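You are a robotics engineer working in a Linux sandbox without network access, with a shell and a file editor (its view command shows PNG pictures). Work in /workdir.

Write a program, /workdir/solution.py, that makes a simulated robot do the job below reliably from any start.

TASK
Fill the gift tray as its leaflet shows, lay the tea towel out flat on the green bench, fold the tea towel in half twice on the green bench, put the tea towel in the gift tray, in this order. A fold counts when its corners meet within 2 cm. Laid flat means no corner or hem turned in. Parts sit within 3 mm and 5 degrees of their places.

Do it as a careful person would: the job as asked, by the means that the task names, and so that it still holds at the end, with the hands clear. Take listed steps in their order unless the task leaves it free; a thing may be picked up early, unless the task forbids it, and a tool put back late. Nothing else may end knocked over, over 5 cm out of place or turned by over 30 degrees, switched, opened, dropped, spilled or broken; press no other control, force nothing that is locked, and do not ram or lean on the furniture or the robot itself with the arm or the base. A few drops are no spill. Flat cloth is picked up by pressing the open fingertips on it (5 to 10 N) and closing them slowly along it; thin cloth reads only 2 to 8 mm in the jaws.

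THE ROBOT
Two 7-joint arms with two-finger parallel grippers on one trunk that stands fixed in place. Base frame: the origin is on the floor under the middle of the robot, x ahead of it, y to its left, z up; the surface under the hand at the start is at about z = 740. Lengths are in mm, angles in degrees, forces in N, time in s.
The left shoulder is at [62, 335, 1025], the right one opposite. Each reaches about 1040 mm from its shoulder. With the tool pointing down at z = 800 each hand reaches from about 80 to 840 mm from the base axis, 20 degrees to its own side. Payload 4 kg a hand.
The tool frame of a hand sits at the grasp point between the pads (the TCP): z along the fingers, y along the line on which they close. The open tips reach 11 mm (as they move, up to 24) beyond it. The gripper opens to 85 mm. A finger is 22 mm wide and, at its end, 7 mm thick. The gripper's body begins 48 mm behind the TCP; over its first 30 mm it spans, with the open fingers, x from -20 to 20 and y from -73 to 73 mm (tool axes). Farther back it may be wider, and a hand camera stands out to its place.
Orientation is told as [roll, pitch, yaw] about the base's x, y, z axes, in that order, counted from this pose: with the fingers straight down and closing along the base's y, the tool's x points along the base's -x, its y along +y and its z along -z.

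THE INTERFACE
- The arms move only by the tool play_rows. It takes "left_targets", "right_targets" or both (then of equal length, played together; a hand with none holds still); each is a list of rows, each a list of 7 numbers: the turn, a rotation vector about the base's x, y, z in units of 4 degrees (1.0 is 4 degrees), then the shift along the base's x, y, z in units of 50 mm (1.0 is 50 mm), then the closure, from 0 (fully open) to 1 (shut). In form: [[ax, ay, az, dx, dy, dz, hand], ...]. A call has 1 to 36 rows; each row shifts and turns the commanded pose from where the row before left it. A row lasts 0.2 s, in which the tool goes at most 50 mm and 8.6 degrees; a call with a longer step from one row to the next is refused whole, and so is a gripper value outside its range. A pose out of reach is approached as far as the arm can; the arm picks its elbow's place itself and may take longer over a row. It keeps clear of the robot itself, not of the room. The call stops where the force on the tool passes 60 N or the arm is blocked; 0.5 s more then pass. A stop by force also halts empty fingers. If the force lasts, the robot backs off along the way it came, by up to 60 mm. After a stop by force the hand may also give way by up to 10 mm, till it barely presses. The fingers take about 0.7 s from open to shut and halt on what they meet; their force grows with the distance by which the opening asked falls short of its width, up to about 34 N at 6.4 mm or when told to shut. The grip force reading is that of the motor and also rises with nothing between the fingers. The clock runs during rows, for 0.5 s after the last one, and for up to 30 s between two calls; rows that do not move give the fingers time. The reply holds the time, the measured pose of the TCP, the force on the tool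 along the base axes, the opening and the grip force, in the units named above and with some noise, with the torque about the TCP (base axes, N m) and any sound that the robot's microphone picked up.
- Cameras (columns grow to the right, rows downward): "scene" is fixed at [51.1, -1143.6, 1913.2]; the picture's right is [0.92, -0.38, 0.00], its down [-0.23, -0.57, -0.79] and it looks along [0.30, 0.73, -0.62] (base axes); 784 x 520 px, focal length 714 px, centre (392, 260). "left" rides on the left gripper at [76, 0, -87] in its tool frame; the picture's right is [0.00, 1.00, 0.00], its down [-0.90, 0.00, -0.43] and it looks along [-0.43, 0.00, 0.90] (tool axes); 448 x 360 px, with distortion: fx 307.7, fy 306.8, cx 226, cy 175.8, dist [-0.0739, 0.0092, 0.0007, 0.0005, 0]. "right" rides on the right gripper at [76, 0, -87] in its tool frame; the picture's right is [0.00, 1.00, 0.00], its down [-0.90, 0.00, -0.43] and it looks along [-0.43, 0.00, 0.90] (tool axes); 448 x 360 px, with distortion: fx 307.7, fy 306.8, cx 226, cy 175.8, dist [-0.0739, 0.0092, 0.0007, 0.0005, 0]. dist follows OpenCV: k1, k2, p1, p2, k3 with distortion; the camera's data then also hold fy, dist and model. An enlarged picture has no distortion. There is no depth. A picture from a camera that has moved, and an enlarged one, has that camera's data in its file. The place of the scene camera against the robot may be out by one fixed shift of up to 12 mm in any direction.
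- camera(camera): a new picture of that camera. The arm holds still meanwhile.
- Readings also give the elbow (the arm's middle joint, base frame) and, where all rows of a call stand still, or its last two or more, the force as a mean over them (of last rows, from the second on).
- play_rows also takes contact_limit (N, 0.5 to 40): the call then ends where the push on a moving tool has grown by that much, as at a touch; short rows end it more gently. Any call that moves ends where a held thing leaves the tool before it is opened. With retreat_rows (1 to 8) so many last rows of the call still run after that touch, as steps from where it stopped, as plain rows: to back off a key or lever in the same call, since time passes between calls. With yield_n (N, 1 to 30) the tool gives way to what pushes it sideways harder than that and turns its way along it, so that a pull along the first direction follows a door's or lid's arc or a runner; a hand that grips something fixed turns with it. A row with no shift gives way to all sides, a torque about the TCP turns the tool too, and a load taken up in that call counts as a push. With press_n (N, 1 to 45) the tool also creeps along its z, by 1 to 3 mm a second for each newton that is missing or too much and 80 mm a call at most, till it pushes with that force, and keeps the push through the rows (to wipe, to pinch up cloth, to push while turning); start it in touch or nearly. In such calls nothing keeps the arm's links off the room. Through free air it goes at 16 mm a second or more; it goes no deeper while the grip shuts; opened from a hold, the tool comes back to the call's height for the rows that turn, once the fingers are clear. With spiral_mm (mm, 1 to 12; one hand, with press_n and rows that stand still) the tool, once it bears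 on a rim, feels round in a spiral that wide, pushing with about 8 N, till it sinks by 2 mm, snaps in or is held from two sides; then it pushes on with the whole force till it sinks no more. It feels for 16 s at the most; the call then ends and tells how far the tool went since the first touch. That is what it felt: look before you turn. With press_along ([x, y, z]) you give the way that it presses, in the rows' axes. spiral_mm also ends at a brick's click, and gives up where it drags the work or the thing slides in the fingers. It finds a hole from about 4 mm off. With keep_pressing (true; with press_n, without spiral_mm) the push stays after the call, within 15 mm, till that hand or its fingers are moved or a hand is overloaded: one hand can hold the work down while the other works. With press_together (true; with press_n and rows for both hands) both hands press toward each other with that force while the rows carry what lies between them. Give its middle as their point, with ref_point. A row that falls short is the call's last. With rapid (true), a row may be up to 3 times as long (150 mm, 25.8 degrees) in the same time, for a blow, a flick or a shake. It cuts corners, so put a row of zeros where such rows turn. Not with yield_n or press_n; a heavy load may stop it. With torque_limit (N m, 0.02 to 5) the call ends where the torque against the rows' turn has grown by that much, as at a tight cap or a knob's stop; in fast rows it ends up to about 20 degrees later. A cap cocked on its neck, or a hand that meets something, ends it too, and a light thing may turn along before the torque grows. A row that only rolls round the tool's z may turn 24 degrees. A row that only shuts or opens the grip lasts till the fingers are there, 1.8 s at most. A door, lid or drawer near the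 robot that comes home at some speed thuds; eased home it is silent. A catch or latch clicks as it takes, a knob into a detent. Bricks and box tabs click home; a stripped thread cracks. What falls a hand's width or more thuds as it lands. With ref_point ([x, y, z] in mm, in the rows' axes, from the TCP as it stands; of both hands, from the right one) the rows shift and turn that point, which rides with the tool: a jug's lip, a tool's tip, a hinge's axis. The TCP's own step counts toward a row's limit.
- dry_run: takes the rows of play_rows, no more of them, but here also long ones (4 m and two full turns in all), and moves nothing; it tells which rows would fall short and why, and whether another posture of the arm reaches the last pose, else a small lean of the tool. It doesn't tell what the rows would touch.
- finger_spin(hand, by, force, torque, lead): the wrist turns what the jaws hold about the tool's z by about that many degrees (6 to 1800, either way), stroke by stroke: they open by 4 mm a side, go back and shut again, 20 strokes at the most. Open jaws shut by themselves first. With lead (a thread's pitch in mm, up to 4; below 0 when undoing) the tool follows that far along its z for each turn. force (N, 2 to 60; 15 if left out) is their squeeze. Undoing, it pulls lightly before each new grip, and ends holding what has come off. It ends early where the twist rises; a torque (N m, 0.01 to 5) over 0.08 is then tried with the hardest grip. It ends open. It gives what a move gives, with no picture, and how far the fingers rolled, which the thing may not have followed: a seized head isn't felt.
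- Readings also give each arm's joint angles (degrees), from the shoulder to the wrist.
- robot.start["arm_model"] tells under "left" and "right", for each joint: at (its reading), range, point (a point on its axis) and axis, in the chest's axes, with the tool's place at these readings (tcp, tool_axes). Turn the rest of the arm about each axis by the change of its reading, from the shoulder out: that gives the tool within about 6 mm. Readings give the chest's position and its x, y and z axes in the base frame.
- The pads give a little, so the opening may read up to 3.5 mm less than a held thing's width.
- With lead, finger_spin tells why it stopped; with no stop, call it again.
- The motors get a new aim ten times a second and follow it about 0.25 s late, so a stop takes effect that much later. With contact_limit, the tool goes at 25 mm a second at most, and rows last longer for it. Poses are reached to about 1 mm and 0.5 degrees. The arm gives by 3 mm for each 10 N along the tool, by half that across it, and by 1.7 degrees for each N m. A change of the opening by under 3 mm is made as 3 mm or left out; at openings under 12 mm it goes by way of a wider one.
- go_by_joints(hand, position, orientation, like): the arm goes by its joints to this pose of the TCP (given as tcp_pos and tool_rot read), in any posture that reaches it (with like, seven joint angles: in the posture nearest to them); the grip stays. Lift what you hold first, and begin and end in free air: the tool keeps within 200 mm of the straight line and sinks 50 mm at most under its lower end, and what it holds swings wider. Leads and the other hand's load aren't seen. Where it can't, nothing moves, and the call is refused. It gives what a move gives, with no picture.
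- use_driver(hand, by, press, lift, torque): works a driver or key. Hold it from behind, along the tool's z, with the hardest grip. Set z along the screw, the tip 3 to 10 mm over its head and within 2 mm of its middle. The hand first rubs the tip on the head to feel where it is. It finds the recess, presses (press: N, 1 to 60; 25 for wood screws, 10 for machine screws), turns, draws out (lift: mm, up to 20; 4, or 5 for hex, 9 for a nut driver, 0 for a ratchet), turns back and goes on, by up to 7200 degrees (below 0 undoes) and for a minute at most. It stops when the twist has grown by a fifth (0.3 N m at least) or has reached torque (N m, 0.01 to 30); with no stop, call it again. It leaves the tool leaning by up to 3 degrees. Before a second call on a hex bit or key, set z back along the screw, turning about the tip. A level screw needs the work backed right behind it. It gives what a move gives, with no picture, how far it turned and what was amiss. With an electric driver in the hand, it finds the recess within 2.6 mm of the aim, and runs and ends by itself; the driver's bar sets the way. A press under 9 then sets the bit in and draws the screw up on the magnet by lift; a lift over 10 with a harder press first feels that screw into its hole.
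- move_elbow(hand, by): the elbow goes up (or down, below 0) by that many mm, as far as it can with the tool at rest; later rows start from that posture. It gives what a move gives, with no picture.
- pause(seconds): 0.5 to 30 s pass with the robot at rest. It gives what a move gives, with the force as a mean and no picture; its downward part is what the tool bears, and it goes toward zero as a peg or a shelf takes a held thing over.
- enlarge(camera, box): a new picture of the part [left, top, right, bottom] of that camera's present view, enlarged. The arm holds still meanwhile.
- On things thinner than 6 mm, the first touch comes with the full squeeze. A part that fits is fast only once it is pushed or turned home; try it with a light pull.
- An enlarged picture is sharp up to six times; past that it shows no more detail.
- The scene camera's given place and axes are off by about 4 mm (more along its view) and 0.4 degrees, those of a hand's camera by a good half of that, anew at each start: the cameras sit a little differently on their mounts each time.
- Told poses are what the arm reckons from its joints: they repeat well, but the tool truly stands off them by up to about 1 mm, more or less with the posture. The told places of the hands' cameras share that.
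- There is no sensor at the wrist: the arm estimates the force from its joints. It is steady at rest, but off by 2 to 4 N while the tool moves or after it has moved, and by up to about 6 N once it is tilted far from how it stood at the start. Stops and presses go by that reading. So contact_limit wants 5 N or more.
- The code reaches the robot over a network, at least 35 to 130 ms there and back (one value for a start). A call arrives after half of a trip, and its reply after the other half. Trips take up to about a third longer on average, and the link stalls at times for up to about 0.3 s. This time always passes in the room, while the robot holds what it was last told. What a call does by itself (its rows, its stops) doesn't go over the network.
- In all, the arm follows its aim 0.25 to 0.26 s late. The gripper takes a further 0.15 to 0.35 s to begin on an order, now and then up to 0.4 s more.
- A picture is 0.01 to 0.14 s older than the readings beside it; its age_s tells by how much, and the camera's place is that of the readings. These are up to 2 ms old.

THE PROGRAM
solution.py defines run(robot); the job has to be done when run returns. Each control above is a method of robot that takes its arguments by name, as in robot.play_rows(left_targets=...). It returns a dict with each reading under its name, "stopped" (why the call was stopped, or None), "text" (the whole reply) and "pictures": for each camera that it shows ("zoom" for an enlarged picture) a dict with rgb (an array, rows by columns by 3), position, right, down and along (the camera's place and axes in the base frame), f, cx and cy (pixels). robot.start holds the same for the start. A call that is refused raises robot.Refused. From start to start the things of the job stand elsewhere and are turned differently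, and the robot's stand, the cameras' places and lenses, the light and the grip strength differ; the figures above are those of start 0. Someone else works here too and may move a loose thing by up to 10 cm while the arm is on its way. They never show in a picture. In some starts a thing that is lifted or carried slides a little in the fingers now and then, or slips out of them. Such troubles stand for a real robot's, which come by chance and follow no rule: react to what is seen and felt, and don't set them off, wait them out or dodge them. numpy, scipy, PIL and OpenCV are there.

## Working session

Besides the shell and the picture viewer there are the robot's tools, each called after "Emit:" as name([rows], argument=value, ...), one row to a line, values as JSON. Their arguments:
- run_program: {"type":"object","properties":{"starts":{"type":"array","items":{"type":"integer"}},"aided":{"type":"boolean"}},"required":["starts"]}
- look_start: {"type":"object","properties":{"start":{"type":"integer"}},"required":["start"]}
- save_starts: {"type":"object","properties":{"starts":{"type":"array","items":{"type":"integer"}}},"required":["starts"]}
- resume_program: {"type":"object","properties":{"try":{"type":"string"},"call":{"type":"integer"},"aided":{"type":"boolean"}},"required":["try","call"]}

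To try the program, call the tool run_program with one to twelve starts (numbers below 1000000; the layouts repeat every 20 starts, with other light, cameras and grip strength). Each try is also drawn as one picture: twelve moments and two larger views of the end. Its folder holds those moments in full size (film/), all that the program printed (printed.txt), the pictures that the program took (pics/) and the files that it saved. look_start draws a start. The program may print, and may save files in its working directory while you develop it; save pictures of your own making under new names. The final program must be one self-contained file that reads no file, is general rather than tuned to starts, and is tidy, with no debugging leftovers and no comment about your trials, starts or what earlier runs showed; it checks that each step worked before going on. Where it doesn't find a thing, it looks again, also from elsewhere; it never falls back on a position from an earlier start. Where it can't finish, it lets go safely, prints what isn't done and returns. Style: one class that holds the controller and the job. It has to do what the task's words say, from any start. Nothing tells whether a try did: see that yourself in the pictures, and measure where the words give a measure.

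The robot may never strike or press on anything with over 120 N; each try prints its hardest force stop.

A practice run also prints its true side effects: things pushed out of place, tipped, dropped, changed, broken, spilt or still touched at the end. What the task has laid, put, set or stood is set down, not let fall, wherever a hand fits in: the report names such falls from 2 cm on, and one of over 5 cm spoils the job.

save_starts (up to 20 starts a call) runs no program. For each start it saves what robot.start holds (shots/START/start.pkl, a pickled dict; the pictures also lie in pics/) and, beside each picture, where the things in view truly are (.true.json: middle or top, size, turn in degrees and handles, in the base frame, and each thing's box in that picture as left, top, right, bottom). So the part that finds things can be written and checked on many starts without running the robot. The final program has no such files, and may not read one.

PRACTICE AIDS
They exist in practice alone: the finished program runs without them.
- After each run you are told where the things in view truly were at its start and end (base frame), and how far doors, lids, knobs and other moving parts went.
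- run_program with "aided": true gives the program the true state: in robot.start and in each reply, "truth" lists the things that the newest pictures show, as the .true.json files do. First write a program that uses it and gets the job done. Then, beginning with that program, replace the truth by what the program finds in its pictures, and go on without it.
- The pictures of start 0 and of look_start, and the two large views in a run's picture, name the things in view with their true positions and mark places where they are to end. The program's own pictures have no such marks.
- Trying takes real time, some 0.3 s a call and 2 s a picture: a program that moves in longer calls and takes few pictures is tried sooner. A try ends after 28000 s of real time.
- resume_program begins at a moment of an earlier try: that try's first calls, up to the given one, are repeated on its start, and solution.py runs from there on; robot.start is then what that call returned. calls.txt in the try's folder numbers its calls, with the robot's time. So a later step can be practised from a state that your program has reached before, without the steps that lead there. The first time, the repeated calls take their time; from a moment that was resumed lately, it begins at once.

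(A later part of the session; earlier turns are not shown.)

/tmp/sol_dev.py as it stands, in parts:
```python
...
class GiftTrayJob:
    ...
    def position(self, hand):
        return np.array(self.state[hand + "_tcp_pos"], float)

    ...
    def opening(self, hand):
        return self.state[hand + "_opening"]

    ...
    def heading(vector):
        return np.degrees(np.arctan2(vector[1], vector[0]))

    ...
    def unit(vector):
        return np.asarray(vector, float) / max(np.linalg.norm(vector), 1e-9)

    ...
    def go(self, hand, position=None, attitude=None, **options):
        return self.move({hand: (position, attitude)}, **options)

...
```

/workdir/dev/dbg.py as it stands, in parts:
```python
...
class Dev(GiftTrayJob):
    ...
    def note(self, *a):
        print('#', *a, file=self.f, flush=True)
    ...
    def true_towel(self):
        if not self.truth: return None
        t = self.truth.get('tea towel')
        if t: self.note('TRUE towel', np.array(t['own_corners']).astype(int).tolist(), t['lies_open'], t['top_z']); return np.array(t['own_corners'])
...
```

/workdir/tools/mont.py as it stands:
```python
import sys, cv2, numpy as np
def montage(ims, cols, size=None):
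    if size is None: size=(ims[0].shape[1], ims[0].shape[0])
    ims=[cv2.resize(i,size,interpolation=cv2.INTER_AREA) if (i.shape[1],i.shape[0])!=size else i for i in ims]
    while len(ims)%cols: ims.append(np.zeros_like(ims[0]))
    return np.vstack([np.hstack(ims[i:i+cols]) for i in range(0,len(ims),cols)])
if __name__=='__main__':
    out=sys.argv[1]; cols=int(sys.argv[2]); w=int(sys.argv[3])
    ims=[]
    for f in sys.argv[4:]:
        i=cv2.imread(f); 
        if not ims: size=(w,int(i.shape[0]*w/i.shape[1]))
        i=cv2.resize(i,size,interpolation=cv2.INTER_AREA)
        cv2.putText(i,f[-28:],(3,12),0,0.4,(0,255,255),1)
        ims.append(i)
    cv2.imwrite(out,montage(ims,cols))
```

View /workdir/view/a.png

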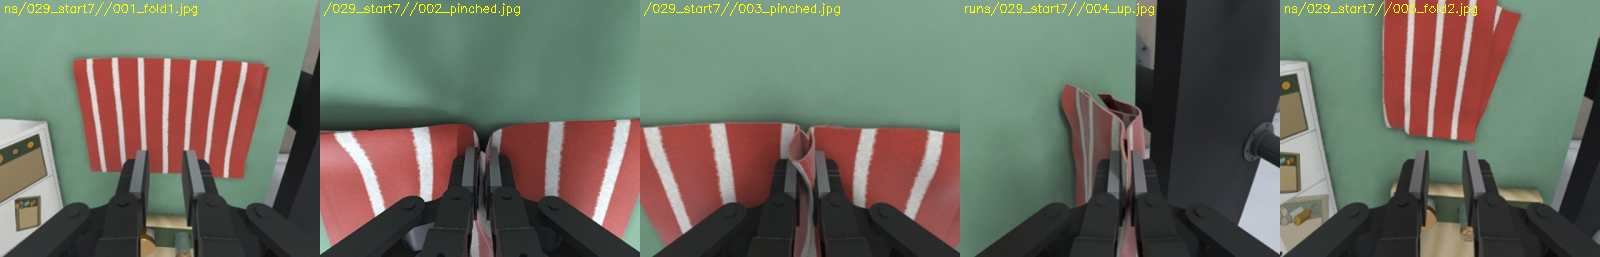

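```bash
cd /workdir && ls dev exp tools && wc -l dev/* && cat dev/10_head.py dev/20_arms.py
```

```text
dev:
10_head.py
20_arms.py
30_see.py
40_room.py
50_fill.py
base0.py
dbg.py

exp:
c1.py
c2.py
c3.py
c4.py
c5.py
c6.py
c7.py
d1.py
d2.py
d3.py
d4.py
d5.py
d6.py
d7.py
d8.py
d9.py
e1.py
e2.py
e3.py
fill.py
none.py
survey.py

tools:
build.py
geo.py
last.sh
lg.py
mont.py
off.py
truth.py
   53 dev/10_head.py
  142 dev/20_arms.py
  288 dev/30_see.py
   83 dev/40_room.py
  230 dev/50_fill.py
   53 dev/base0.py
  170 dev/dbg.py
 1019 total
"""Fill the gift tray, then spread the tea towel, fold it twice and lay it in the tray.

Lengths are in mm and angles in degrees, in the robot's base frame. A hand's attitude is
(yaw, tilt, lean): a turn about the vertical, about the line on which the fingers close and
across that line. All seeing is done with the cameras on the hands.
"""
from collections import namedtuple

import cv2
import numpy as np
from scipy import ndimage, optimize
from scipy.spatial.transform import Rotation

BENCH = 740.0
HANDS = ("left", "right")
SHOULDER = {"left": np.array([62.0, 335.0, 1025.0]), "right": np.array([62.0, -335.0, 1025.0])}
CAMERA = np.array([76.0, 0.0, -87.0])  # in the tool frame
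CAMERA_PITCH = 25.5
WRIST = 309.0  # from the TCP back to the wrist's bend
FULL_OPENING = 85.0
TIP_FRONT = 8.7  # where the camera sees the fingertips' rounded front edge, along the tool's x
HOME = {  # position, attitude and joint angles
    "left": ((450.0, 240.0, 1110.0), (90.0, 0.0, 0.0), (22.0, 11.0, 12.0, 84.0, -2.0, 85.0, 77.0)),
    "right": ((470.0, -170.0, 1110.0), (-90.0, 0.0, 0.0), (24.0, 16.0, 0.0, 78.0, 0.0, 86.0, 66.0)),
}
DOWN = np.diag([-1.0, 1.0, -1.0])
UP = np.array([0.0, 0.0, 1.0])

# The map of the bench: cell [i, j] lies at MAP_ORIGIN + CELL * (i, j).
MAP_ORIGIN, MAP_SHAPE, CELL = np.array([140.0, -720.0]), (430, 690), 2.0

# A tint is (log red/green, log blue/green) less that of the bench.
WOOD = (0.38, -0.08)

# rings: (radius, depth under the top) of the edges seen from above; grip: how far the
# fingertips come down the side; spot: radius and depth of the patch that has the tint.
Part = namedtuple("Part", "radius height grip rings tint spot")
PARTS = {
    "tin": Part(25.0, 42.0, 19.0, ((25.0, 0.0),), (0.26, 0.10), (22.0, 3.0)),
    "lid": Part(28.5, 12.0, 9.0, ((28.0, 0.3),), (0.50, -0.30), (26.0, 0.0)),
    "jar": Part(17.0, 58.0, 24.0, ((17.0, 0.3), (14.5, 0.3)), (0.85, 0.14), (9.0, 12.0)),
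    "cork": Part(16.5, 22.0, 9.0, ((16.2, 0.3), (16.5, 11.0)), (0.45, -0.12), (14.0, 3.0)),
    "votive": Part(20.0, 40.0, 21.0, ((20.0, 0.0),), (0.46, -0.82), (18.0, 10.0)),
}

# The tray's first axis points from its middle to the insert with the wells.
TRAY_HALF, TRAY_HEIGHT, TRAY_FLOOR, INSERT_TOP, INSERT_EDGE = 140.0, 30.0, 4.0, 22.0, 60.0
WELLS = {"tin": ((97.0, 81.0), 26.3), "jar": ((97.0, -4.5), 17.7), "votive": ((97.0, -85.0), 21.2)}
CHAMFER = 1.6

# The leaflet's steps: a part, the well it goes to, and for a closure the part that it is pressed on.
STEPS = (("tin", "tin", None), ("lid", "tin", "tin"), ("jar", "jar", None), ("cork", "jar", "jar"), ("votive", "votive", None))
SEAT = {"tin": 8.0, "lid": 41.0, "jar": 8.0, "cork": 56.0, "votive": 8.0}  # each part's foot over the bench when it is home


class Failed(Exception):
    """A step that could not be done."""


class GiftTrayJob:
    def __init__(self, robot):
        self.robot = robot
        self.state = robot.start
        self.closure = {hand: 0.0 for hand in HANDS}
        self.mount_error = {hand: np.zeros(3) for hand in HANDS}
        self.bench_tint = {}
        self.grid = MAP_ORIGIN + CELL * np.stack(np.indices(MAP_SHAPE), -1)
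        self.places = {}
        self.placed = []
        self.load = np.zeros((0, 3))
        self.clicked = False
        self.tray = None
        self.heights = None

    # ------------------------------------------------------------------ moving

    def call(self, control, **arguments):
        reply = getattr(self.robot, control)(**arguments)
        if "left_tcp_pos" in reply:
            self.state = reply
            self.clicked |= any(word in str(reply.get("heard", "")) for word in ("snap", "click"))
        return reply

    def position(self, hand):
        return np.array(self.state[hand + "_tcp_pos"], float)

    def axes(self, hand):
        return Rotation.from_euler("xyz", self.state[hand + "_tool_rot"], degrees=True).as_matrix() @ DOWN

    def attitude(self, hand):
        return np.array(self.state[hand + "_tool_rot"][::-1], float)

    def opening(self, hand):
        return self.state[hand + "_opening"]

    @staticmethod
    def axes_of(attitude):
        return Rotation.from_euler("xyz", np.asarray(attitude, float)[..., ::-1], degrees=True).as_matrix() @ DOWN

    @staticmethod
    def wrap(angle):
        return (angle + 180.0) % 360.0 - 180.0

    @staticmethod
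    def heading(vector):
        return np.degrees(np.arctan2(vector[1], vector[0]))

    @staticmethod
    def direction(angle):
        return np.array([np.cos(np.radians(angle)), np.sin(np.radians(angle))])

    @staticmethod
    def unit(vector):
        return np.asarray(vector, float) / max(np.linalg.norm(vector), 1e-9)

    @staticmethod
    def at(point, height):
        return np.array([point[0], point[1], height], float)

    @staticmethod
    def other(hand):
        return "right" if hand == "left" else "left"

    def free_yaw(self, hand, position, yaw):
        """The yaw counted from the middle of the range that the last joint has at this place."""
        middle = self.heading(position[:2] - SHOULDER[hand][:2]) + (192.0 if hand == "left" else -192.0)
        return self.wrap(yaw - middle)

    def yaw_change(self, hand, position, yaw):
        """The turn that leads to this yaw at this place and keeps the last joint in its range."""
        here, now = self.position(hand), self.attitude(hand)[0]
        swing = self.wrap(self.heading(position[:2] - SHOULDER[hand][:2]) - self.heading(here[:2] - SHOULDER[hand][:2]))
        joint = self.state[hand + "_joint angles"][6] * (-1.0 if hand == "left" else 1.0)
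        turns = self.wrap(yaw - now) + np.array([0.0, -360.0, 360.0])
        return turns[np.argmin(np.maximum(np.abs(joint + turns - swing), 160.0) + 0.01 * np.abs(turns))]

    def reaches(self, hand, position, attitude):
        """Whether the arm has this pose well within its range."""
        wrist = position - WRIST * self.axes_of(attitude)[:, 2] - SHOULDER[hand]
        return 265.0 < np.linalg.norm(wrist) < 715.0 and abs(self.free_yaw(hand, position, attitude[0])) < 145.0

    def play(self, paths, still=0, **options):
        """Takes each hand through its list of (position, attitude) poses, one pose a row."""
        rows = {}
        for hand, path in paths.items():
            position, axes, rows[hand] = self.position(hand), self.axes(hand), []
            for target, attitude in path:
                turned = self.axes_of(attitude)
                turn = np.degrees(Rotation.from_matrix(turned @ axes.T).as_rotvec())
                rows[hand].append([*(turn / 4.0), *((target - position) / 50.0), self.closure[hand]])
                position, axes = target, turned
            rows[hand] += [[0.0] * 6 + [self.closure[hand]]] * still
        return self.play_rows(rows, **options)

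    def play_rows(self, rows, **options):
        count = len(next(iter(rows.values())))
        size = int(np.ceil(count / np.ceil(count / 36)))
        for first in range(0, count, size):
            targets = {hand + "_targets": np.array(part[first:first + size], float).tolist() for hand, part in rows.items()}
            reply = self.call("play_rows", **targets, **options)
            if reply["stopped"]:
                break
        return reply

    def move(self, goals, step=45.0, still=0, **options):
        """Moves the hands together on straight lines; a goal is (position, attitude), None keeps either."""
        spans, count = {}, 1
        for hand, (position, attitude) in goals.items():
            here, now = self.position(hand), self.attitude(hand)
            position = here if position is None else np.asarray(position, float)
            turn = np.zeros(3)
            if attitude is not None:
                turn = np.array([self.yaw_change(hand, position, attitude[0]), *(np.array(attitude[1:]) - now[1:])])
            spans[hand] = here, position - here, now, turn
            sweep = np.hypot(abs(turn[0]) + 0.5 * abs(turn[2]), np.abs(turn[1:]).sum())
            count = max(count, int(np.ceil(max(np.linalg.norm(position - here) / step, sweep / 8.0))))
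        parts = np.arange(1, count + 1) / count
        paths = {hand: [(here + part * shift, now + part * turn) for part in parts] for hand, (here, shift, now, turn) in spans.items()}
        return self.play(paths, still, **options)

    def go(self, hand, position=None, attitude=None, **options):
        return self.move({hand: (position, attitude)}, **options)

    def shift(self, hand, by, **options):
        return self.go(hand, self.position(hand) + by, **options)

    def settle(self, *hands):
        return self.play({hand: [] for hand in hands}, still=2)

    def set_opening(self, hands, width, rows=1):
        """Takes the fingers to this width, in as many rows."""
        target = float(np.clip(1.0 - width / FULL_OPENING, 0.0, 1.0))
        steps = {hand: np.linspace(1.0 - min(self.opening(hand) / FULL_OPENING, 1.0), target, rows + 1)[1:] for hand in hands}
        self.closure.update({hand: target for hand in hands})
        return self.play_rows({hand: [[0.0] * 6 + [value] for value in steps[hand]] for hand in hands})
```

```bash
cd /workdir && cat dev/dbg.py exp/e3.py && cat tools/last.sh tools/build.py
```

```text
import json, pickle, time, traceback
np.set_printoptions(precision=1, suppress=True, linewidth=250)
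class Dev(GiftTrayJob):
    def __init__(self, robot):
        self.f = open('log.txt', 'w'); self.n = 0; self.truth = {}; self.t0 = time.time(); self.k = 0
        super().__init__(robot); self.take(robot.start)
    def take(self, r):
        for o in r.get('truth') or []:
            self.truth[o['name'] + ('_top' if 'top' in o else '')] = o
    def note(self, *a):
        print('#', *a, file=self.f, flush=True)
    def call(self, control, **k):
        self.n += 1
        try: r = super().call(control, **k)
        except Exception as e:
            self.note('REFUSED', control, e); self.n -= 1; raise
        self.take(r)
        if 'left_tcp_pos' in r:
            hs = [h for h in HANDS if h + '_targets' in k or k.get('hand') == h] or HANDS
            o = {a: b for a, b in k.items() if 'targets' not in a}
            s = f"[{self.n} t{r['t']:.0f}] " + ('' if control == 'play_rows' else control + ' ') + (str(o) if o else '')
            for h in hs:
                s += f" {h[0].upper()} p{r[h+'_tcp_pos']} a{[round(v) for v in r[h+'_tool_rot'][::-1]]} F{r[h+'_wrist_force']} o{r[h+'_opening']} g{r[h+'_gripper_force']} j3={r[h+'_joint angles'][2]:.0f} j7={r[h+'_joint angles'][6]:.0f} ey={r[h+'_elbow'][1]:.0f}".replace(', ', ' ')
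            extra = [l for l in r['text'].split('\n') if not l.startswith(('t:', 'left_', 'right_', 'chest', 'left joints', 'right joints'))]
            print(s, ' | '.join(extra), file=self.f, flush=True)
        return r
    def dump(self, name, obj):
        self.k += 1; pickle.dump(obj, open(f'{self.k:03d}_{name}.pkl', 'wb'))
    def show(self, name, im):
        self.k += 1; cv2.imwrite(f'{self.k:03d}_{name}.jpg', np.clip(im, 0, 255).astype(np.uint8)[:, :, ::-1]); self.note('saved', f'{self.k:03d}_{name}')
    def true_towel(self):
        if not self.truth: return None
        t = self.truth.get('tea towel')
        if t: self.note('TRUE towel', np.array(t['own_corners']).astype(int).tolist(), t['lies_open'], t['top_z']); return np.array(t['own_corners'])
def run(robot):
    j = Dev(robot)
    try: experiment(j)
    except Exception: j.note(traceback.format_exc()); print('CRASH', traceback.format_exc()[-300:])
    j.note('real time', round(time.time() - j.t0))
def _debug_rings(self, picture, pts, share, score, args):
    self.dump('ring', ({k: v for k, v in picture.items() if k not in ('tint', 'free')}, args, self.mount_error, dict(self.truth))); self.k -= 1
    im = picture['rgb'].copy()
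    im[picture['free'] < 0.5] //= 2
    for u, v in self.project(picture, pts[::2]):
        cv2.circle(im, (int(round(u)), int(round(v))), 1, (255, 0, 255), -1)
    cv2.putText(im, f'{share:.2f} {score:.2f}', (5, 350), 0, 0.6, (255, 255, 0), 2)
    self.show('ring', im)
Dev.debug_rings = _debug_rings
NAMES = dict(zip(PARTS, ['candle tin', 'tin lid', 'match jar', 'jar cork', 'beeswax votive']))
def _true_part(self, name):
    o = self.truth.get(NAMES[name])
    if o: self.note('TRUE', name, o['centre'], o['foot_top_z'], 'tilt', o['tilt'], 'yaw', o['yaw'])
def _true_tray_frame(self, p):
    o = self.truth.get('gift tray')
    if not o: return None
    a = self.direction(o['yaw']); d = p[:2] - o['centre'][:2]
    return np.array([d @ a, d @ [-a[1], a[0]]])
Dev.true_part = _true_part; Dev.true_tray_frame = _true_tray_frame
def _snap(self, name, cams=('scene',), box=(170, 0, 690, 345)):
    for c in cams:
        r = self.call('enlarge', camera=c, box=list(box)) if c == 'scene' else self.call('camera', camera=c)
        self.show(name, r['pictures']['zoom' if c == 'scene' else c]['rgb'])
    return self.true_towel()
Dev.snap = _snap
def _xpinch(self, goals, width=42.0, rows=12, force=7):
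    hands = list(goals)
    for h in hands: self.closure[h] = 1 - width / 85
    self.move({h: (self.at(p, max(860.0, self.position(h)[2])), (y, 0, 0)) for h, (p, y) in goals.items()})
    self.move({h: (self.at(p, 800.0), (y, 0, 0)) for h, (p, y) in goals.items()}, still=1)
    for h, (p, y) in goals.items():
        self.go(h, self.at(p, 755.0), (y, 0, 0), contact_limit=6, step=5.0)
    vals = np.r_[[1 - width / 85] * 2, np.linspace(1 - width / 85, 1, rows), 1, 1]
    self.closure.update({h: 1.0 for h in hands})
    self.play_rows({h: [[0.0] * 6 + [v] for v in vals] for h in hands}, press_n=force)
Dev.xpinch = _xpinch

def _resume(self):
    for h in HANDS: self.closure[h] = 1.0 if self.opening(h) < 12 else 1 - min(self.opening(h) / 85, 1)
Dev.resume = _resume
def _hpinch(self, goals, force=7, lean=0):
    """goals: hand -> (hem point, inward unit, yaw, width, inner, stay)"""
    for h, (p, u, y, w, i, stay) in goals.items(): self.closure[h] = 1 - w / 85
    pos = {h: p + (i - w / 2) * u for h, (p, u, y, w, i, stay) in goals.items()}
    self.move({h: (self.at(pos[h], max(830.0, self.position(h)[2])), (g[2], 0, 0)) for h, g in goals.items()})
    self.move({h: (self.at(pos[h], 790.0), (g[2], 0, 0)) for h, g in goals.items()}, still=1)
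    self.move({h: (self.at(pos[h], 742.0 + self.tip_length(g[3])), (g[2], 0, 0)) for h, g in goals.items()}, step=12)
    self.play({h: [] for h in goals}, still=3, press_n=force)
    n = 8; rows = {}
    for h, (p, u, y, w, i, stay) in goals.items():
        ws = np.r_[np.linspace(w, 8, n), 0, 0, 0, 0]; d = -np.diff(np.r_[w, ws]) / 2 * stay
        rows[h] = [[0, 0, 0, *(a * u / 50), 0, 1 - b / 85] for a, b in zip(d, ws)]
        self.closure[h] = 1.0
    self.play_rows(rows, press_n=force)
    assert all(self.opening(h) > 1 for h in goals)
Dev.hpinch = _hpinch
def _arc(self, ends, rise, low=772.0):
    path = {}
    for h, q in ends.items():
        p = self.position(h); a = self.attitude(h); path[h] = []
        for t in np.linspace(0, 1, 21)[1:]:
            s = (1 - np.cos(np.pi * t)) / 2
            path[h].append((self.at(p[:2] + (q - p[:2]) * s, p[2] + (low - p[2]) * t + rise * np.sin(np.pi * t)), a))
    self.play(path, still=1)
Dev.arc = _arc
def _mpinch(self, goals, w=60.0, force=7, n=10):
    """goals: hand -> (xy, yaw)"""
    for h in goals: self.closure[h] = 1 - w / 85
    self.move({h: (self.at(g[0], max(830.0, self.position(h)[2])), (g[1], 0, 0)) for h, g in goals.items()})
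    self.move({h: (self.at(g[0], 790.0), (g[1], 0, 0)) for h, g in goals.items()}, still=1)
    self.move({h: (self.at(g[0], 744.0 + self.tip_length(w)), (g[1], 0, 0)) for h, g in goals.items()}, step=12)
    self.play({h: [] for h in goals}, still=3, press_n=force)
    ws = np.r_[np.linspace(w, 8, n), 0, 0, 0, 0]
    for h in goals: self.closure[h] = 1.0
    self.play_rows({h: [[0.0] * 6 + [1 - b / 85] for b in ws] for h in goals}, press_n=force)
    self.settle(*goals)
    self.note('pinch', [self.opening(h) for h in goals])
Dev.mpinch = _mpinch
def _corners(self, cam='right'):
    self.picture(cam); return np.array(self.truth['tea towel']['own_corners'])
Dev.corners = _corners
def _by(self, hands, d, **k):
    return self.move({h: (self.position(h) + d, None) for h in hands}, **k)
Dev.by = _by
def _carry(self, ends, peak, low=772.0, tail=25.0, step=15.0):
    path = {}
    n = int(max(np.linalg.norm(q - self.position(h)[:2]) for h, q in ends.items()) / step)
    for h, q in ends.items():
        p = self.position(h); a = self.attitude(h); L = np.linalg.norm(q - p[:2])
        s = np.arange(1, n + 1) / n
        z = np.interp(s, [0, 0.12, 0.4, 0.55, 1], [p[2], p[2] + 0.45 * peak, p[2] + peak, p[2] + peak, low])
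        path[h] = [(self.at(p[:2] + (q - p[:2]) * u, v), a) for u, v in zip(s, z)]
    self.play(path, still=1)
Dev.carry = _carry
def _leaned(self, yaw, u, lean):
    a = np.array([yaw, 0.0, lean]); y = self.axes_of(a)[:, 1]
    if (y[:2] @ u) * y[2] < 0: a[2] = -lean
    return a
Dev.leaned = _leaned
def _zoom(self, h, name='z', box=(134, 110, 314, 255)):
    self.show(name, self.call('enlarge', camera=h, box=list(box))['pictures']['zoom']['rgb'])
Dev.zoom = _zoom
def _unpinch(self, hands, w=85, force=8):
    for h in hands: self.closure[h] = 1 - w / 85
    self.play_rows({h: [[0.0] * 6 + [v] for v in np.r_[np.linspace(1, 1 - w / 85, 8), 1 - w / 85]] for h in hands}, press_n=force)
    self.by(hands, (0, 0, 60))
Dev.unpinch = _unpinch
def _lay(self, hands, u, hang, low, ratio=1.25, drag=20.0):
    z0 = self.position(hands[0])[2]; n = int(hang / 10)
    path = {h: [(self.position(h) + self.at(u * ratio * (z0 - low) * s, (low - z0) * s), self.attitude(h)) for s in np.arange(1, n + 1) / n] for h in hands}
    for h in hands: path[h] += [(path[h][-1][0] + self.at(u * drag * s, 0), self.attitude(h)) for s in (0.5, 1)]
    self.play(path, still=1)
Dev.lay = _lay
def _spread(self, c):
    return np.array([np.linalg.norm(c[a] - c[b]) for a, b in ((0, 1), (3, 2), (0, 3), (1, 2), (0, 2), (1, 3))])
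Dev.spread = _spread
def _lean_to(self, hands, u, lean, by=(0, 0, 0), **k):
    goals = {}
    for h in hands:
        tip = self.position(h) + 24 * self.axes(h)[:, 2] + by
        a = self.leaned(self.attitude(h)[0], -u, lean)
        goals[h] = (tip - 24 * self.axes_of(a)[:, 2], a)
    return self.move(goals, **k)
Dev.lean_to = _lean_to
def _let_go(self, hands, u):
    rows = {h: [[0, 0, 0, *(self.at(u * a, b) / 50), 1 - w / 85] for a, b, w in ((0, 1, 14), (0, 1, 14), (0, 1, 14), (0, 1, 14), (6, 3, 20), (8, 4, 20), (10, 6, 20), (12, 10, 20), (12, 20, 20))] for h in hands}
    for h in hands: self.closure[h] = 1 - 20 / 85
    self.play_rows(rows)
Dev.let_go = _let_go
def experiment(j):
    j.resume()
    for k in range(3):
        c=j.corners(); A,B,C,D=c[:,:2]
        f=j.unit(B+C-A-D); e=j.unit(A+B-C-D); y=j.heading(-f)
        if k==0: j.move({'left':((560,-60,900),(180,0,0)),'right':((330,-140,900),(180,0,0))})
        j.mpinch({'left':((B+C)/2-20*f,y),'right':((A+D)/2+20*f,y)},w=85,force=8,n=12)
        c2=j.corners(); j.true_towel(); j.note('moved',(c2-c)[:,1])
        if max(j.opening(h) for h in HANDS)<5: break
        j.unpinch(HANDS)
    j.by(HANDS,j.at(0*f,200),step=15)
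    j.lean_to(HANDS,e,25,j.at(-140*e,0),step=20,still=2)
    j.corners(); j.true_towel()
    j.lay(HANDS,e,200,771,1.25)
    j.let_go(HANDS,e); j.rise(900)
    j.move({'left':((450,150,1000),(270,0,0)),'right':((450,-150,1000),(90,0,0))},still=2)
    c=j.snap('fold1',('right',)); A,B,C,D=c[:,:2]
    j.note('FOLD1',j.n,A-D,B-C)
    for k in range(3):
        if k: c=j.corners(); A,B,C,D=c[:,:2]
        f=j.unit(B+C-A-D); e=np.array([-f[1],f[0]]); m=(A+B+C+D)/4; y=j.heading(e)
        j.mpinch({'left':(m+190*e,y+180),'right':(m+22*e,y)},w=85,force=10,n=12)
        c2=j.snap('pinched',HANDS); j.note('moved',(c2-c)[:,0])
        j.by(HANDS,(0,0,4),still=3); j.note('pinch',[j.opening(h) for h in HANDS])
        if max(j.opening(h) for h in HANDS)<9: break
        j.by(HANDS,(0,0,-4)); j.unpinch(HANDS)
    j.by(HANDS,j.at(0*f,130),step=15)
    j.lean_to(HANDS,f,25,j.at(-130*f,0),step=20,still=2)
    j.snap('up',('right',))
    j.lay(HANDS,f,130,774,1.4)
    j.let_go(HANDS,f); j.rise(900)
    j.move({'left':((450,250,1000),None),'right':((450,-40,980),(90,0,0))},still=2)
    c=j.snap('fold2',('right',)); j.note('FOLD2',j.n,j.spread(c))
#!/bin/bash
# last.sh [cols] : compact log + montage of the newest run
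cd /workdir; d=$(ls -dt runs/*/ | head -1); echo $d $(date +%H:%M) calls $(wc -l < $d/calls.txt)
python3 tools/lg.py $d/log.txt "." 200 all | grep -e TRUE -e press_n -e '#' -e reach -e 'left the' -e leant | grep -v '# travel' | cut -c1-190
python3 tools/mont.py view/a.png ${1:-4} ${2:-400} $d/*.jpg
import sys,glob
# build.py EXPERIMENT -> dev build ; build.py final -> clean build
src=''.join(open(f).read() for f in sorted(glob.glob('/workdir/dev/[0-9][0-9]_*.py')))
if sys.argv[1]=='final':
    src=''.join(l for l in src.splitlines(True) if '#DBG' not in l)+'\n\ndef run(robot):\n    GiftTrayJob(robot).run()\n'
else:
    src+=open('/workdir/dev/dbg.py').read()+open(f'/workdir/exp/{sys.argv[1]}.py').read()
out=sys.argv[2] if len(sys.argv)>2 else '/workdir/solution.py'
open(out,'w').write(src); compile(src,out,'exec')
```

```bash
cd /workdir && cat exp/c7.py exp/d5.py exp/e1.py | cut -c1-200 && sed -n 1,200p dev/40_room.py
```

```text
def experiment(j):
    j.resume()
    def look():
        j.picture('right'); return np.array(j.truth['tea towel']['own_corners'])
    c=look()
    A,B,C,D=c[:,:2]
    f=j.unit(A+D-B-C); e=j.unit(A-D); y=j.heading(-f)
    j.hpinch({'left':(B-17*e,f,y+90,36,28,0),'right':(C+17*e,f,y-90,42,32,0)})
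    c=j.snap('pinched',('left','right')); A,B,C,D=c[:,:2]
    j.arc({'left':A-17*e-14*f,'right':D+17*e-16*f},115)
    j.snap('over',('left','right'))
    j.set_opening(HANDS,36)
    j.move({h:(j.position(h)+(0,0,40)+j.at(10*f,0),None) for h in HANDS}); j.rise(900)
    j.move({'left':((430,250,1000),(90,0,0)),'right':((380,-130,1100),(-90,12,0))},still=2)
    c=j.snap('fold1',('right',)); A,B,C,D=c[:,:2]
    j.note('FOLD1',j.n)
    g=j.unit(A+B-C-D); s=np.array([g[1],-g[0]])
    j.hpinch({'right':((C+D)/2+70*s,g,j.heading(g)-90,40,32,0)})
    c=j.snap('pinched',('right',)); A,B,C,D=c[:,:2]
    j.arc({'right':(A+B)/2+70*s-16*g},170,776)
    j.snap('over',('right',))
    j.set_opening(['right'],40)
    j.shift('right',j.at(10*g,40)); j.rise(900)
    j.move({'right':((380,-20,1000),(-90,20,0))},still=2)
    c=j.snap('fold2',('right',)); A,B,C,D=c[:,:2]
    j.note('FOLD2',j.n)
    j.go('right',(450,-330,1000),(-90,0,0))
    sp=(A+B+C+D)/4+70*s-208*g
    j.hpinch({'left':(sp,g,j.heading(g)+90,46,32,0)})
    j.snap('pinched',('left',))
    j.go('left',j.at(sp+120*g,1030),step=20,still=3)
    j.go('right',(380,-260,900),(-90,60,0),still=2)
    j.snap('hang',('right',))
def experiment(j):
    j.resume()
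    R=['right']
    c=j.corners(); A,B,C,D=c[:,:2]
    g=j.unit(A+B-C-D); s=np.array([g[1],-g[0]])
    if s[0]>0: s=-s
    j.mpinch({'right':((A+B+C+D)/4+68*s,j.heading(g)+90)},w=76,force=11,n=12)
    c2=j.snap('pinched',('right',)); j.note('moved',(c2-c)[:,1])
    j.by(R,j.at(0*g,215),step=20,still=2)
    j.snap('up',('scene',),(330,200,600,380))
    j.by(R,j.at(50*g,-35),step=15)
    j.by(R,j.at(165*g,778-j.position('right')[2]),step=15)
    j.by(R,j.at(15*g,0),step=10)
    j.snap('down',('right',))
    j.set_opening(R,36)
    j.by(R,j.at(30*g,35),step=15); j.rise(900)
    j.move({'right':((380,-20,1000),(-90,20,0))},still=2)
    c=j.snap('fold2',('right',)); j.note('FOLD2',j.n)
def experiment(j):
    j.resume()
    A,B,C,D=j.corners()[:,:2]
    f=j.unit(A+D-B-C); e=j.unit(A+B-C-D); y=j.heading(e)
    j.mpinch({'left':((A+B)/2-20*e,y),'right':((C+D)/2+20*e,y-180)},w=76,force=8,n=12)
    j.by(HANDS,j.at(-60*f,118),step=15,still=2)
    j.true_towel(); j.corners(); j.true_towel()
    j.lay(HANDS,f,110,771)
    j.set_opening(HANDS,30)
    j.by(HANDS,j.at(35*f,30),step=12); j.rise(900)
    j.move({'left':((430,250,1000),(90,0,0)),'right':((380,-110,1100),(-90,12,0))},still=2)
    c=j.snap('fold1',('right',)); A,B,C,D=c[:,:2]
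    j.note('FOLD1',j.n,A-B,D-C)
    j.go('right',(450,-400,1050),(-90,0,0))
    g=j.unit(A+B-C-D); s=np.array([g[1],-g[0]]); s*=np.sign(s@f)
    L=['left']
    j.mpinch({'left':((A+B+C+D)/4+66*s,j.heading(g)+90)},w=76,force=10,n=12)
    c2=j.snap('pinched',('left',)); j.note('moved',(c2-c)[:,1])
    j.by(L,(0,0,6),still=3); j.note('pinch',j.opening('left'))
    j.by(L,j.at(-130*g,200),step=20,still=2)
    j.snap('up',('scene',),(330,200,600,380))
    j.lay(L,g,190,775)
    j.snap('down',('left',))
    j.set_opening(L,30)
    j.by(L,j.at(35*g,30),step=12); j.rise(900)
    j.go('left',(400,0,980),(90,0,0),still=2)
    c=j.snap('fold2',('left',)); j.note('FOLD2',j.n,j.spread(c))

    # ------------------------------------------------------------------ keeping clear

    def outline(self, opening):
        """Points on the outside of a hand, its wrist and the part that it carries, in the tool frame."""
        half, tip = opening / 2, self.tip_length(opening)
        points = [[x, side * y, z] for side in (-1, 1) for x, y, z in (
            (11, half, tip), (-11, half, tip), (11, half + 8, tip), (-11, half + 8, tip), (0, half + 14, tip - 6),
            (17, half + 33, tip - 42), (-17, half + 33, tip - 42), (17, 70, -62), (-17, 70, -62), (0, 75, -90),
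            (20, 12, -48), (-20, 12, -48), (-56, 20, -82), (-56, 20, -120), (68, 16, -94), (93, 16, -82),
            (101, 16, -103), (83, 48, -140))]
        for back, radius in ((105, 40), (200, 40), (310, 52)):
            points += [[*(radius * self.direction(angle)), -back] for angle in range(0, 360, 45)]
        return np.vstack([points, self.load])

    def obstacles(self, near, skip=(), towel=True):
        """What stands around a place, as columns (x, y, top)."""
        heights = np.maximum(self.heights, BENCH + self.heap) if towel else self.heights.copy()
        for name, top in self.places.items():
            if name not in skip:
                inside = np.linalg.norm(self.grid - top[:2], axis=-1) < PARTS[name].radius + 2
                heights[inside] = np.maximum(heights[inside], top[2])
        grid, heights = self.grid[::2, ::2], ndimage.maximum_filter(heights, 2)[::2, ::2]
        keep = (heights > BENCH + 1) & (np.linalg.norm(grid - near[:2], axis=-1) < 230)
        return np.vstack([np.column_stack([grid[keep], heights[keep]]), [near[0], near[1], 0.0]]).astype(np.float32)

    def clearance(self, columns, position, attitude, opening):
        points = (position + self.outline(opening) @ self.axes_of(attitude).T).astype(np.float32)
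        gaps = points[:, None] - columns[columns[:, 2] > points[:, 2].min() - 40]
        gaps[..., 2] = np.maximum(gaps[..., 2], 0.0)
        return float(np.sqrt((gaps ** 2).sum(axis=-1).min(initial=1600.0)))

    def best_attitude(self, hand, point, reach, opening, tilts, skip=(), prefer=90.0):
        """The (merit, attitude) that leaves most room when the spot at reach along the fingers is at the point."""
        columns, options = self.obstacles(point, skip), [(-np.inf, None)]
        for tilt in tilts:
            for yaw in range(0, 360, 10):
                attitude = np.array([yaw, tilt, 0.0])
                position = point - reach * self.axes_of(attitude)[:, 2]
                if self.reaches(hand, position, attitude) and self.reaches(hand, position + 100 * UP, attitude):
                    room = min(self.clearance(columns, position, attitude, opening), 14.0)
                    options.append((room - 0.02 * abs(self.wrap(yaw - prefer)) - 0.2 * abs(tilt), attitude))
        return max(options, key=lambda option: option[0])

    def rise(self, height=930.0):
        """Lifts whichever hands are lower than this, straight up."""
        low = {hand: (self.at(self.position(hand), height), None) for hand in HANDS if self.position(hand)[2] < height - 5}
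        if low:
            self.move(low)

    def travel(self, hand, position, attitude, still=0, skip=()):
        """Goes up, across and down to a pose, by way of the bench's middle where the straight way is tight."""
        here, now = self.position(hand), self.attitude(hand)
        turn = np.array([self.yaw_change(hand, position, attitude[0]), attitude[1] - now[1], attitude[2] - now[2]])
        routes = []
        for lift in (0.0, 20.0, 40.0, 70.0, 110.0):
            level = max(here[2], position[2]) + lift
            start, end = (self.at(here, level), now), (self.at(position, level), now + turn)
            middle = self.at(np.clip((here[:2] + position[:2]) / 2, (400, -200), (480, 220)), level)
            routes += [[start, end], [start, (middle, now), (middle, now + turn), end]]
        rooms = []
        for route in routes:
            rooms.append(min(self.room_along(hand, first, second, skip) for first, second in zip(route, route[1:])))
            if rooms[-1] > 8.0:
                break
        self.note('travel', hand, position, attitude, np.array(rooms))  #DBG
        stops = [*routes[int(np.argmax(np.array(rooms) - 0.3 * np.arange(len(rooms))))], (position, attitude)]
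        stops = [stop for stop, before in zip(stops, [(here, now)] + stops)
                 if np.linalg.norm(stop[0] - before[0]) + np.abs(self.wrap(stop[1] - before[1])).sum() > 0.5] or stops[-1:]
        for number, stop in enumerate(stops, 1):
            reply = self.go(hand, *stop, still=still if number == len(stops) else 0)
            if reply["stopped"]:
                return False
        return True

    def room_along(self, hand, first, second, skip):
        count = 2 + int(np.linalg.norm(second[0] - first[0]) / 40 + abs(second[1][0] - first[1][0]) / 20)
        room = np.inf
        for part in np.linspace(0.0, 1.0, count):
            position, attitude = (a + part * (b - a) for a, b in zip(first, second))
            wrist = np.linalg.norm(position - WRIST * self.axes_of(attitude)[:, 2] - SHOULDER[hand])
            room = min(room, wrist - 245.0, self.clearance(self.obstacles(position, skip), position, attitude, self.opening(hand)))
        return room
```

```bash
cd /workdir && cat > exp/f1.py <<'E'
def experiment(j):
    j.resume(); R=['right']
    j.go('left',(450,330,1050),None)
    c0=j.corners(); j.true_towel()
    for d,force,n,w in ((22,8,12,85),(22,16,12,85),(22,16,12,85),(22,24,12,85),(45,10,12,85),(45,10,5,85),(22,10,12,85),(22,16,12,66),(22,24,12,56)):
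        c=j.corners(); A,B,C,D=c[:,:2]
        f=j.unit(B+C-A-D); e=np.array([-f[1],f[0]]); m=(A+B+C+D)/4; y=j.heading(e)
        j.mpinch({'right':(m+d*e,y)},w=w,force=force,n=n)
        o1=j.opening('right'); z1=j.position('right')[2]
        j.by(R,(0,0,25),step=8,still=2)
        c2=j.corners(); o2=j.opening('right'); j.zoom('right')
        j.by(R,(0,0,z1-j.position('right')[2]),step=8)
        j.unpinch(R,w=w,force=force)
        c3=j.corners()
        j.note('R',d,force,n,w,'open',o1,o2,'drawn',((c2-c)[:,:2]@f).round(),'after',((c3-c0)[:,:2]@f).round(),((c3-c0)[:,:2]@e).round())
    j.go('right',(450,-50,1000),(90,0,0),still=2); j.snap('end',('right',))
E
python3 tools/build.py f1
cat > tools/res.sh <<'E'
#!/bin/bash
# res.sh [cols] [width]: result lines + montage of the newest run
cd /workdir; d=$(ls -dt runs/*/ | head -1); echo $d $(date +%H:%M) calls $(wc -l < $d/calls.txt)
grep -e '^# R ' -e 'TRUE' -e FOLD -e reach -e 'left the' -e leant -e Error -e REFUSED -e 'real time' $d/log.txt | cut -c1-200
python3 tools/mont.py view/a.png ${1:-4} ${2:-400} $d/*.jpg
E
chmod +x tools/res.sh
```

```text
(no output)
```

Emit:
resume_program(try="029_start7", call=311, aided=true)

```text
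start 7: the program ran to its end; ended at 721 s after 130 calls; force stops 0; side effects: none; picture: runs/030_start7/film.png
truly, at the start (base frame, mm): gift tray middle [419.0, 304.0, 755.0], turned -96.0 degrees; candle tin middle [538.0, 96.0, 761.0], turned -69.0 degrees; match jar middle [608.0, 135.0, 769.0], turned -74.0 degrees; beeswax votive middle [452.0, 69.0, 765.0], turned 117.0 degrees; tin lid middle [286.0, 15.0, 746.0], turned -87.0 degrees; jar cork middle [370.0, 39.0, 751.0], turned 32.0 degrees; tea towel middle [380.0, -123.0, 761.0], its own corners [[476.0, -21.0, 751.0], [485.0, -76.0, 746.0], [312.0, -248.0, 741.0], [407.0, -42.0, 762.0]], 21% lying open; green bench top [588.0, -244.0, 740.0], turned -90.0 degrees; gift tray top [422.0, 342.0, 744.0], turned -96.0 degrees; gift tray leaflet middle [761.0, 136.0, 873.0], turned -94.0 degrees
truly, at the end (base frame, mm): gift tray middle [419.0, 304.0, 755.0], turned -96.0 degrees; candle tin middle [491.0, 201.0, 769.0], turned -69.0 degrees; match jar middle [406.0, 209.0, 777.0], turned -74.0 degrees; beeswax votive middle [325.0, 217.0, 773.0], turned 117.0 degrees; tin lid middle [491.0, 201.0, 787.0], turned -87.0 degrees; jar cork middle [406.0, 209.0, 808.0], turned 32.0 degrees; tea towel middle [445.0, -86.0, 745.0], its own corners [[274.0, -146.0, 743.0], [542.0, -214.0, 741.0], [541.0, -222.0, 749.0], [327.0, -176.0, 741.0]], 49% lying open; green bench top [588.0, -244.0, 740.0], turned -90.0 degrees; gift tray top [423.0, 342.0, 744.0], turned -96.0 degrees; gift tray leaflet middle [761.0, 136.0, 873.0], turned -94.0 degrees
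```

```bash
cd /workdir && tools/res.sh 5 300
```

```text
runs/030_start7/ 20:04 calls 441
# TRUE towel [[283, -164, 741], [577, -170, 741], [585, -174, 749], [292, -169, 741]] 0.52 754.0
# R 22 8 12 85 open 6.0 4.0 drawn [ 21. -46. -57.  42.] after [-11. -15. -21.   7.] [  7. -10. -12.  -3.]
# R 22 16 12 85 open 7.2 6.8 drawn [ 45. -39. -41.  41.] after [ -7. -15. -22.  11.] [ -2. -14. -17.  -6.]
# R 22 16 12 85 open 12.4 5.2 drawn [ 31. -43. -48.  45.] after [-15. -17. -27.  12.] [  7. -22. -26.  -4.]
[57 t591]  R p[424.6 -158.3 777.2] a[84 0 0] F[-1.5 0.2 0.4] o86.0 g0.0 j3=5 j7=-116 ey=-215 stopped in row 2 (right hand): the held thing left the tool; the commanded pose is now the measured one
# R 22 24 12 85 open 88.0 78.5 drawn [ 37. -36. -33.  37.] after [ 11. -42. -49.  38.] [ -5. -35. -37. -10.]
# R 45 10 12 85 open 6.8 6.0 drawn [ 41. -57. -58.  47.] after [  4. -53. -62.  34.] [  2. -47. -51.  -3.]
# R 45 10 5 85 open 7.9 5.5 drawn [ 44. -49. -48.  54.] after [  2. -42. -48.  39.] [  4. -52. -55.  -4.]
# R 22 10 12 85 open 6.0 4.0 drawn [ 43. -43. -44.  48.] after [  6. -41. -48.  41.] [  2. -55. -59.  -7.]
[113 t682]  R p[422.8 -174.7 810.4] a[78 0 0] F[-1.2 -1.6 1.2] o56.4 g0.1 j3=14 j7=-111 ey=-212 stopped in row 2 (right hand): the held thing left the tool; the commanded pose is now the measured one
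# R 22 16 12 66 open 4.0 4.0 drawn [ 20. -34. -38.  34.] after [ -7. -37. -46.  35.] [ 13. -53. -58.   1.]
# R 22 24 12 56 open 4.3 4.0 drawn [ 22. -18. -19.  33.] after [-13. -24. -31.  36.] [ 15. -51. -57.   1.]
# TRUE towel [[274, -146, 743], [542, -214, 741], [541, -222, 749], [327, -176, 741]] 0.49 784.0
# real time 1461
```

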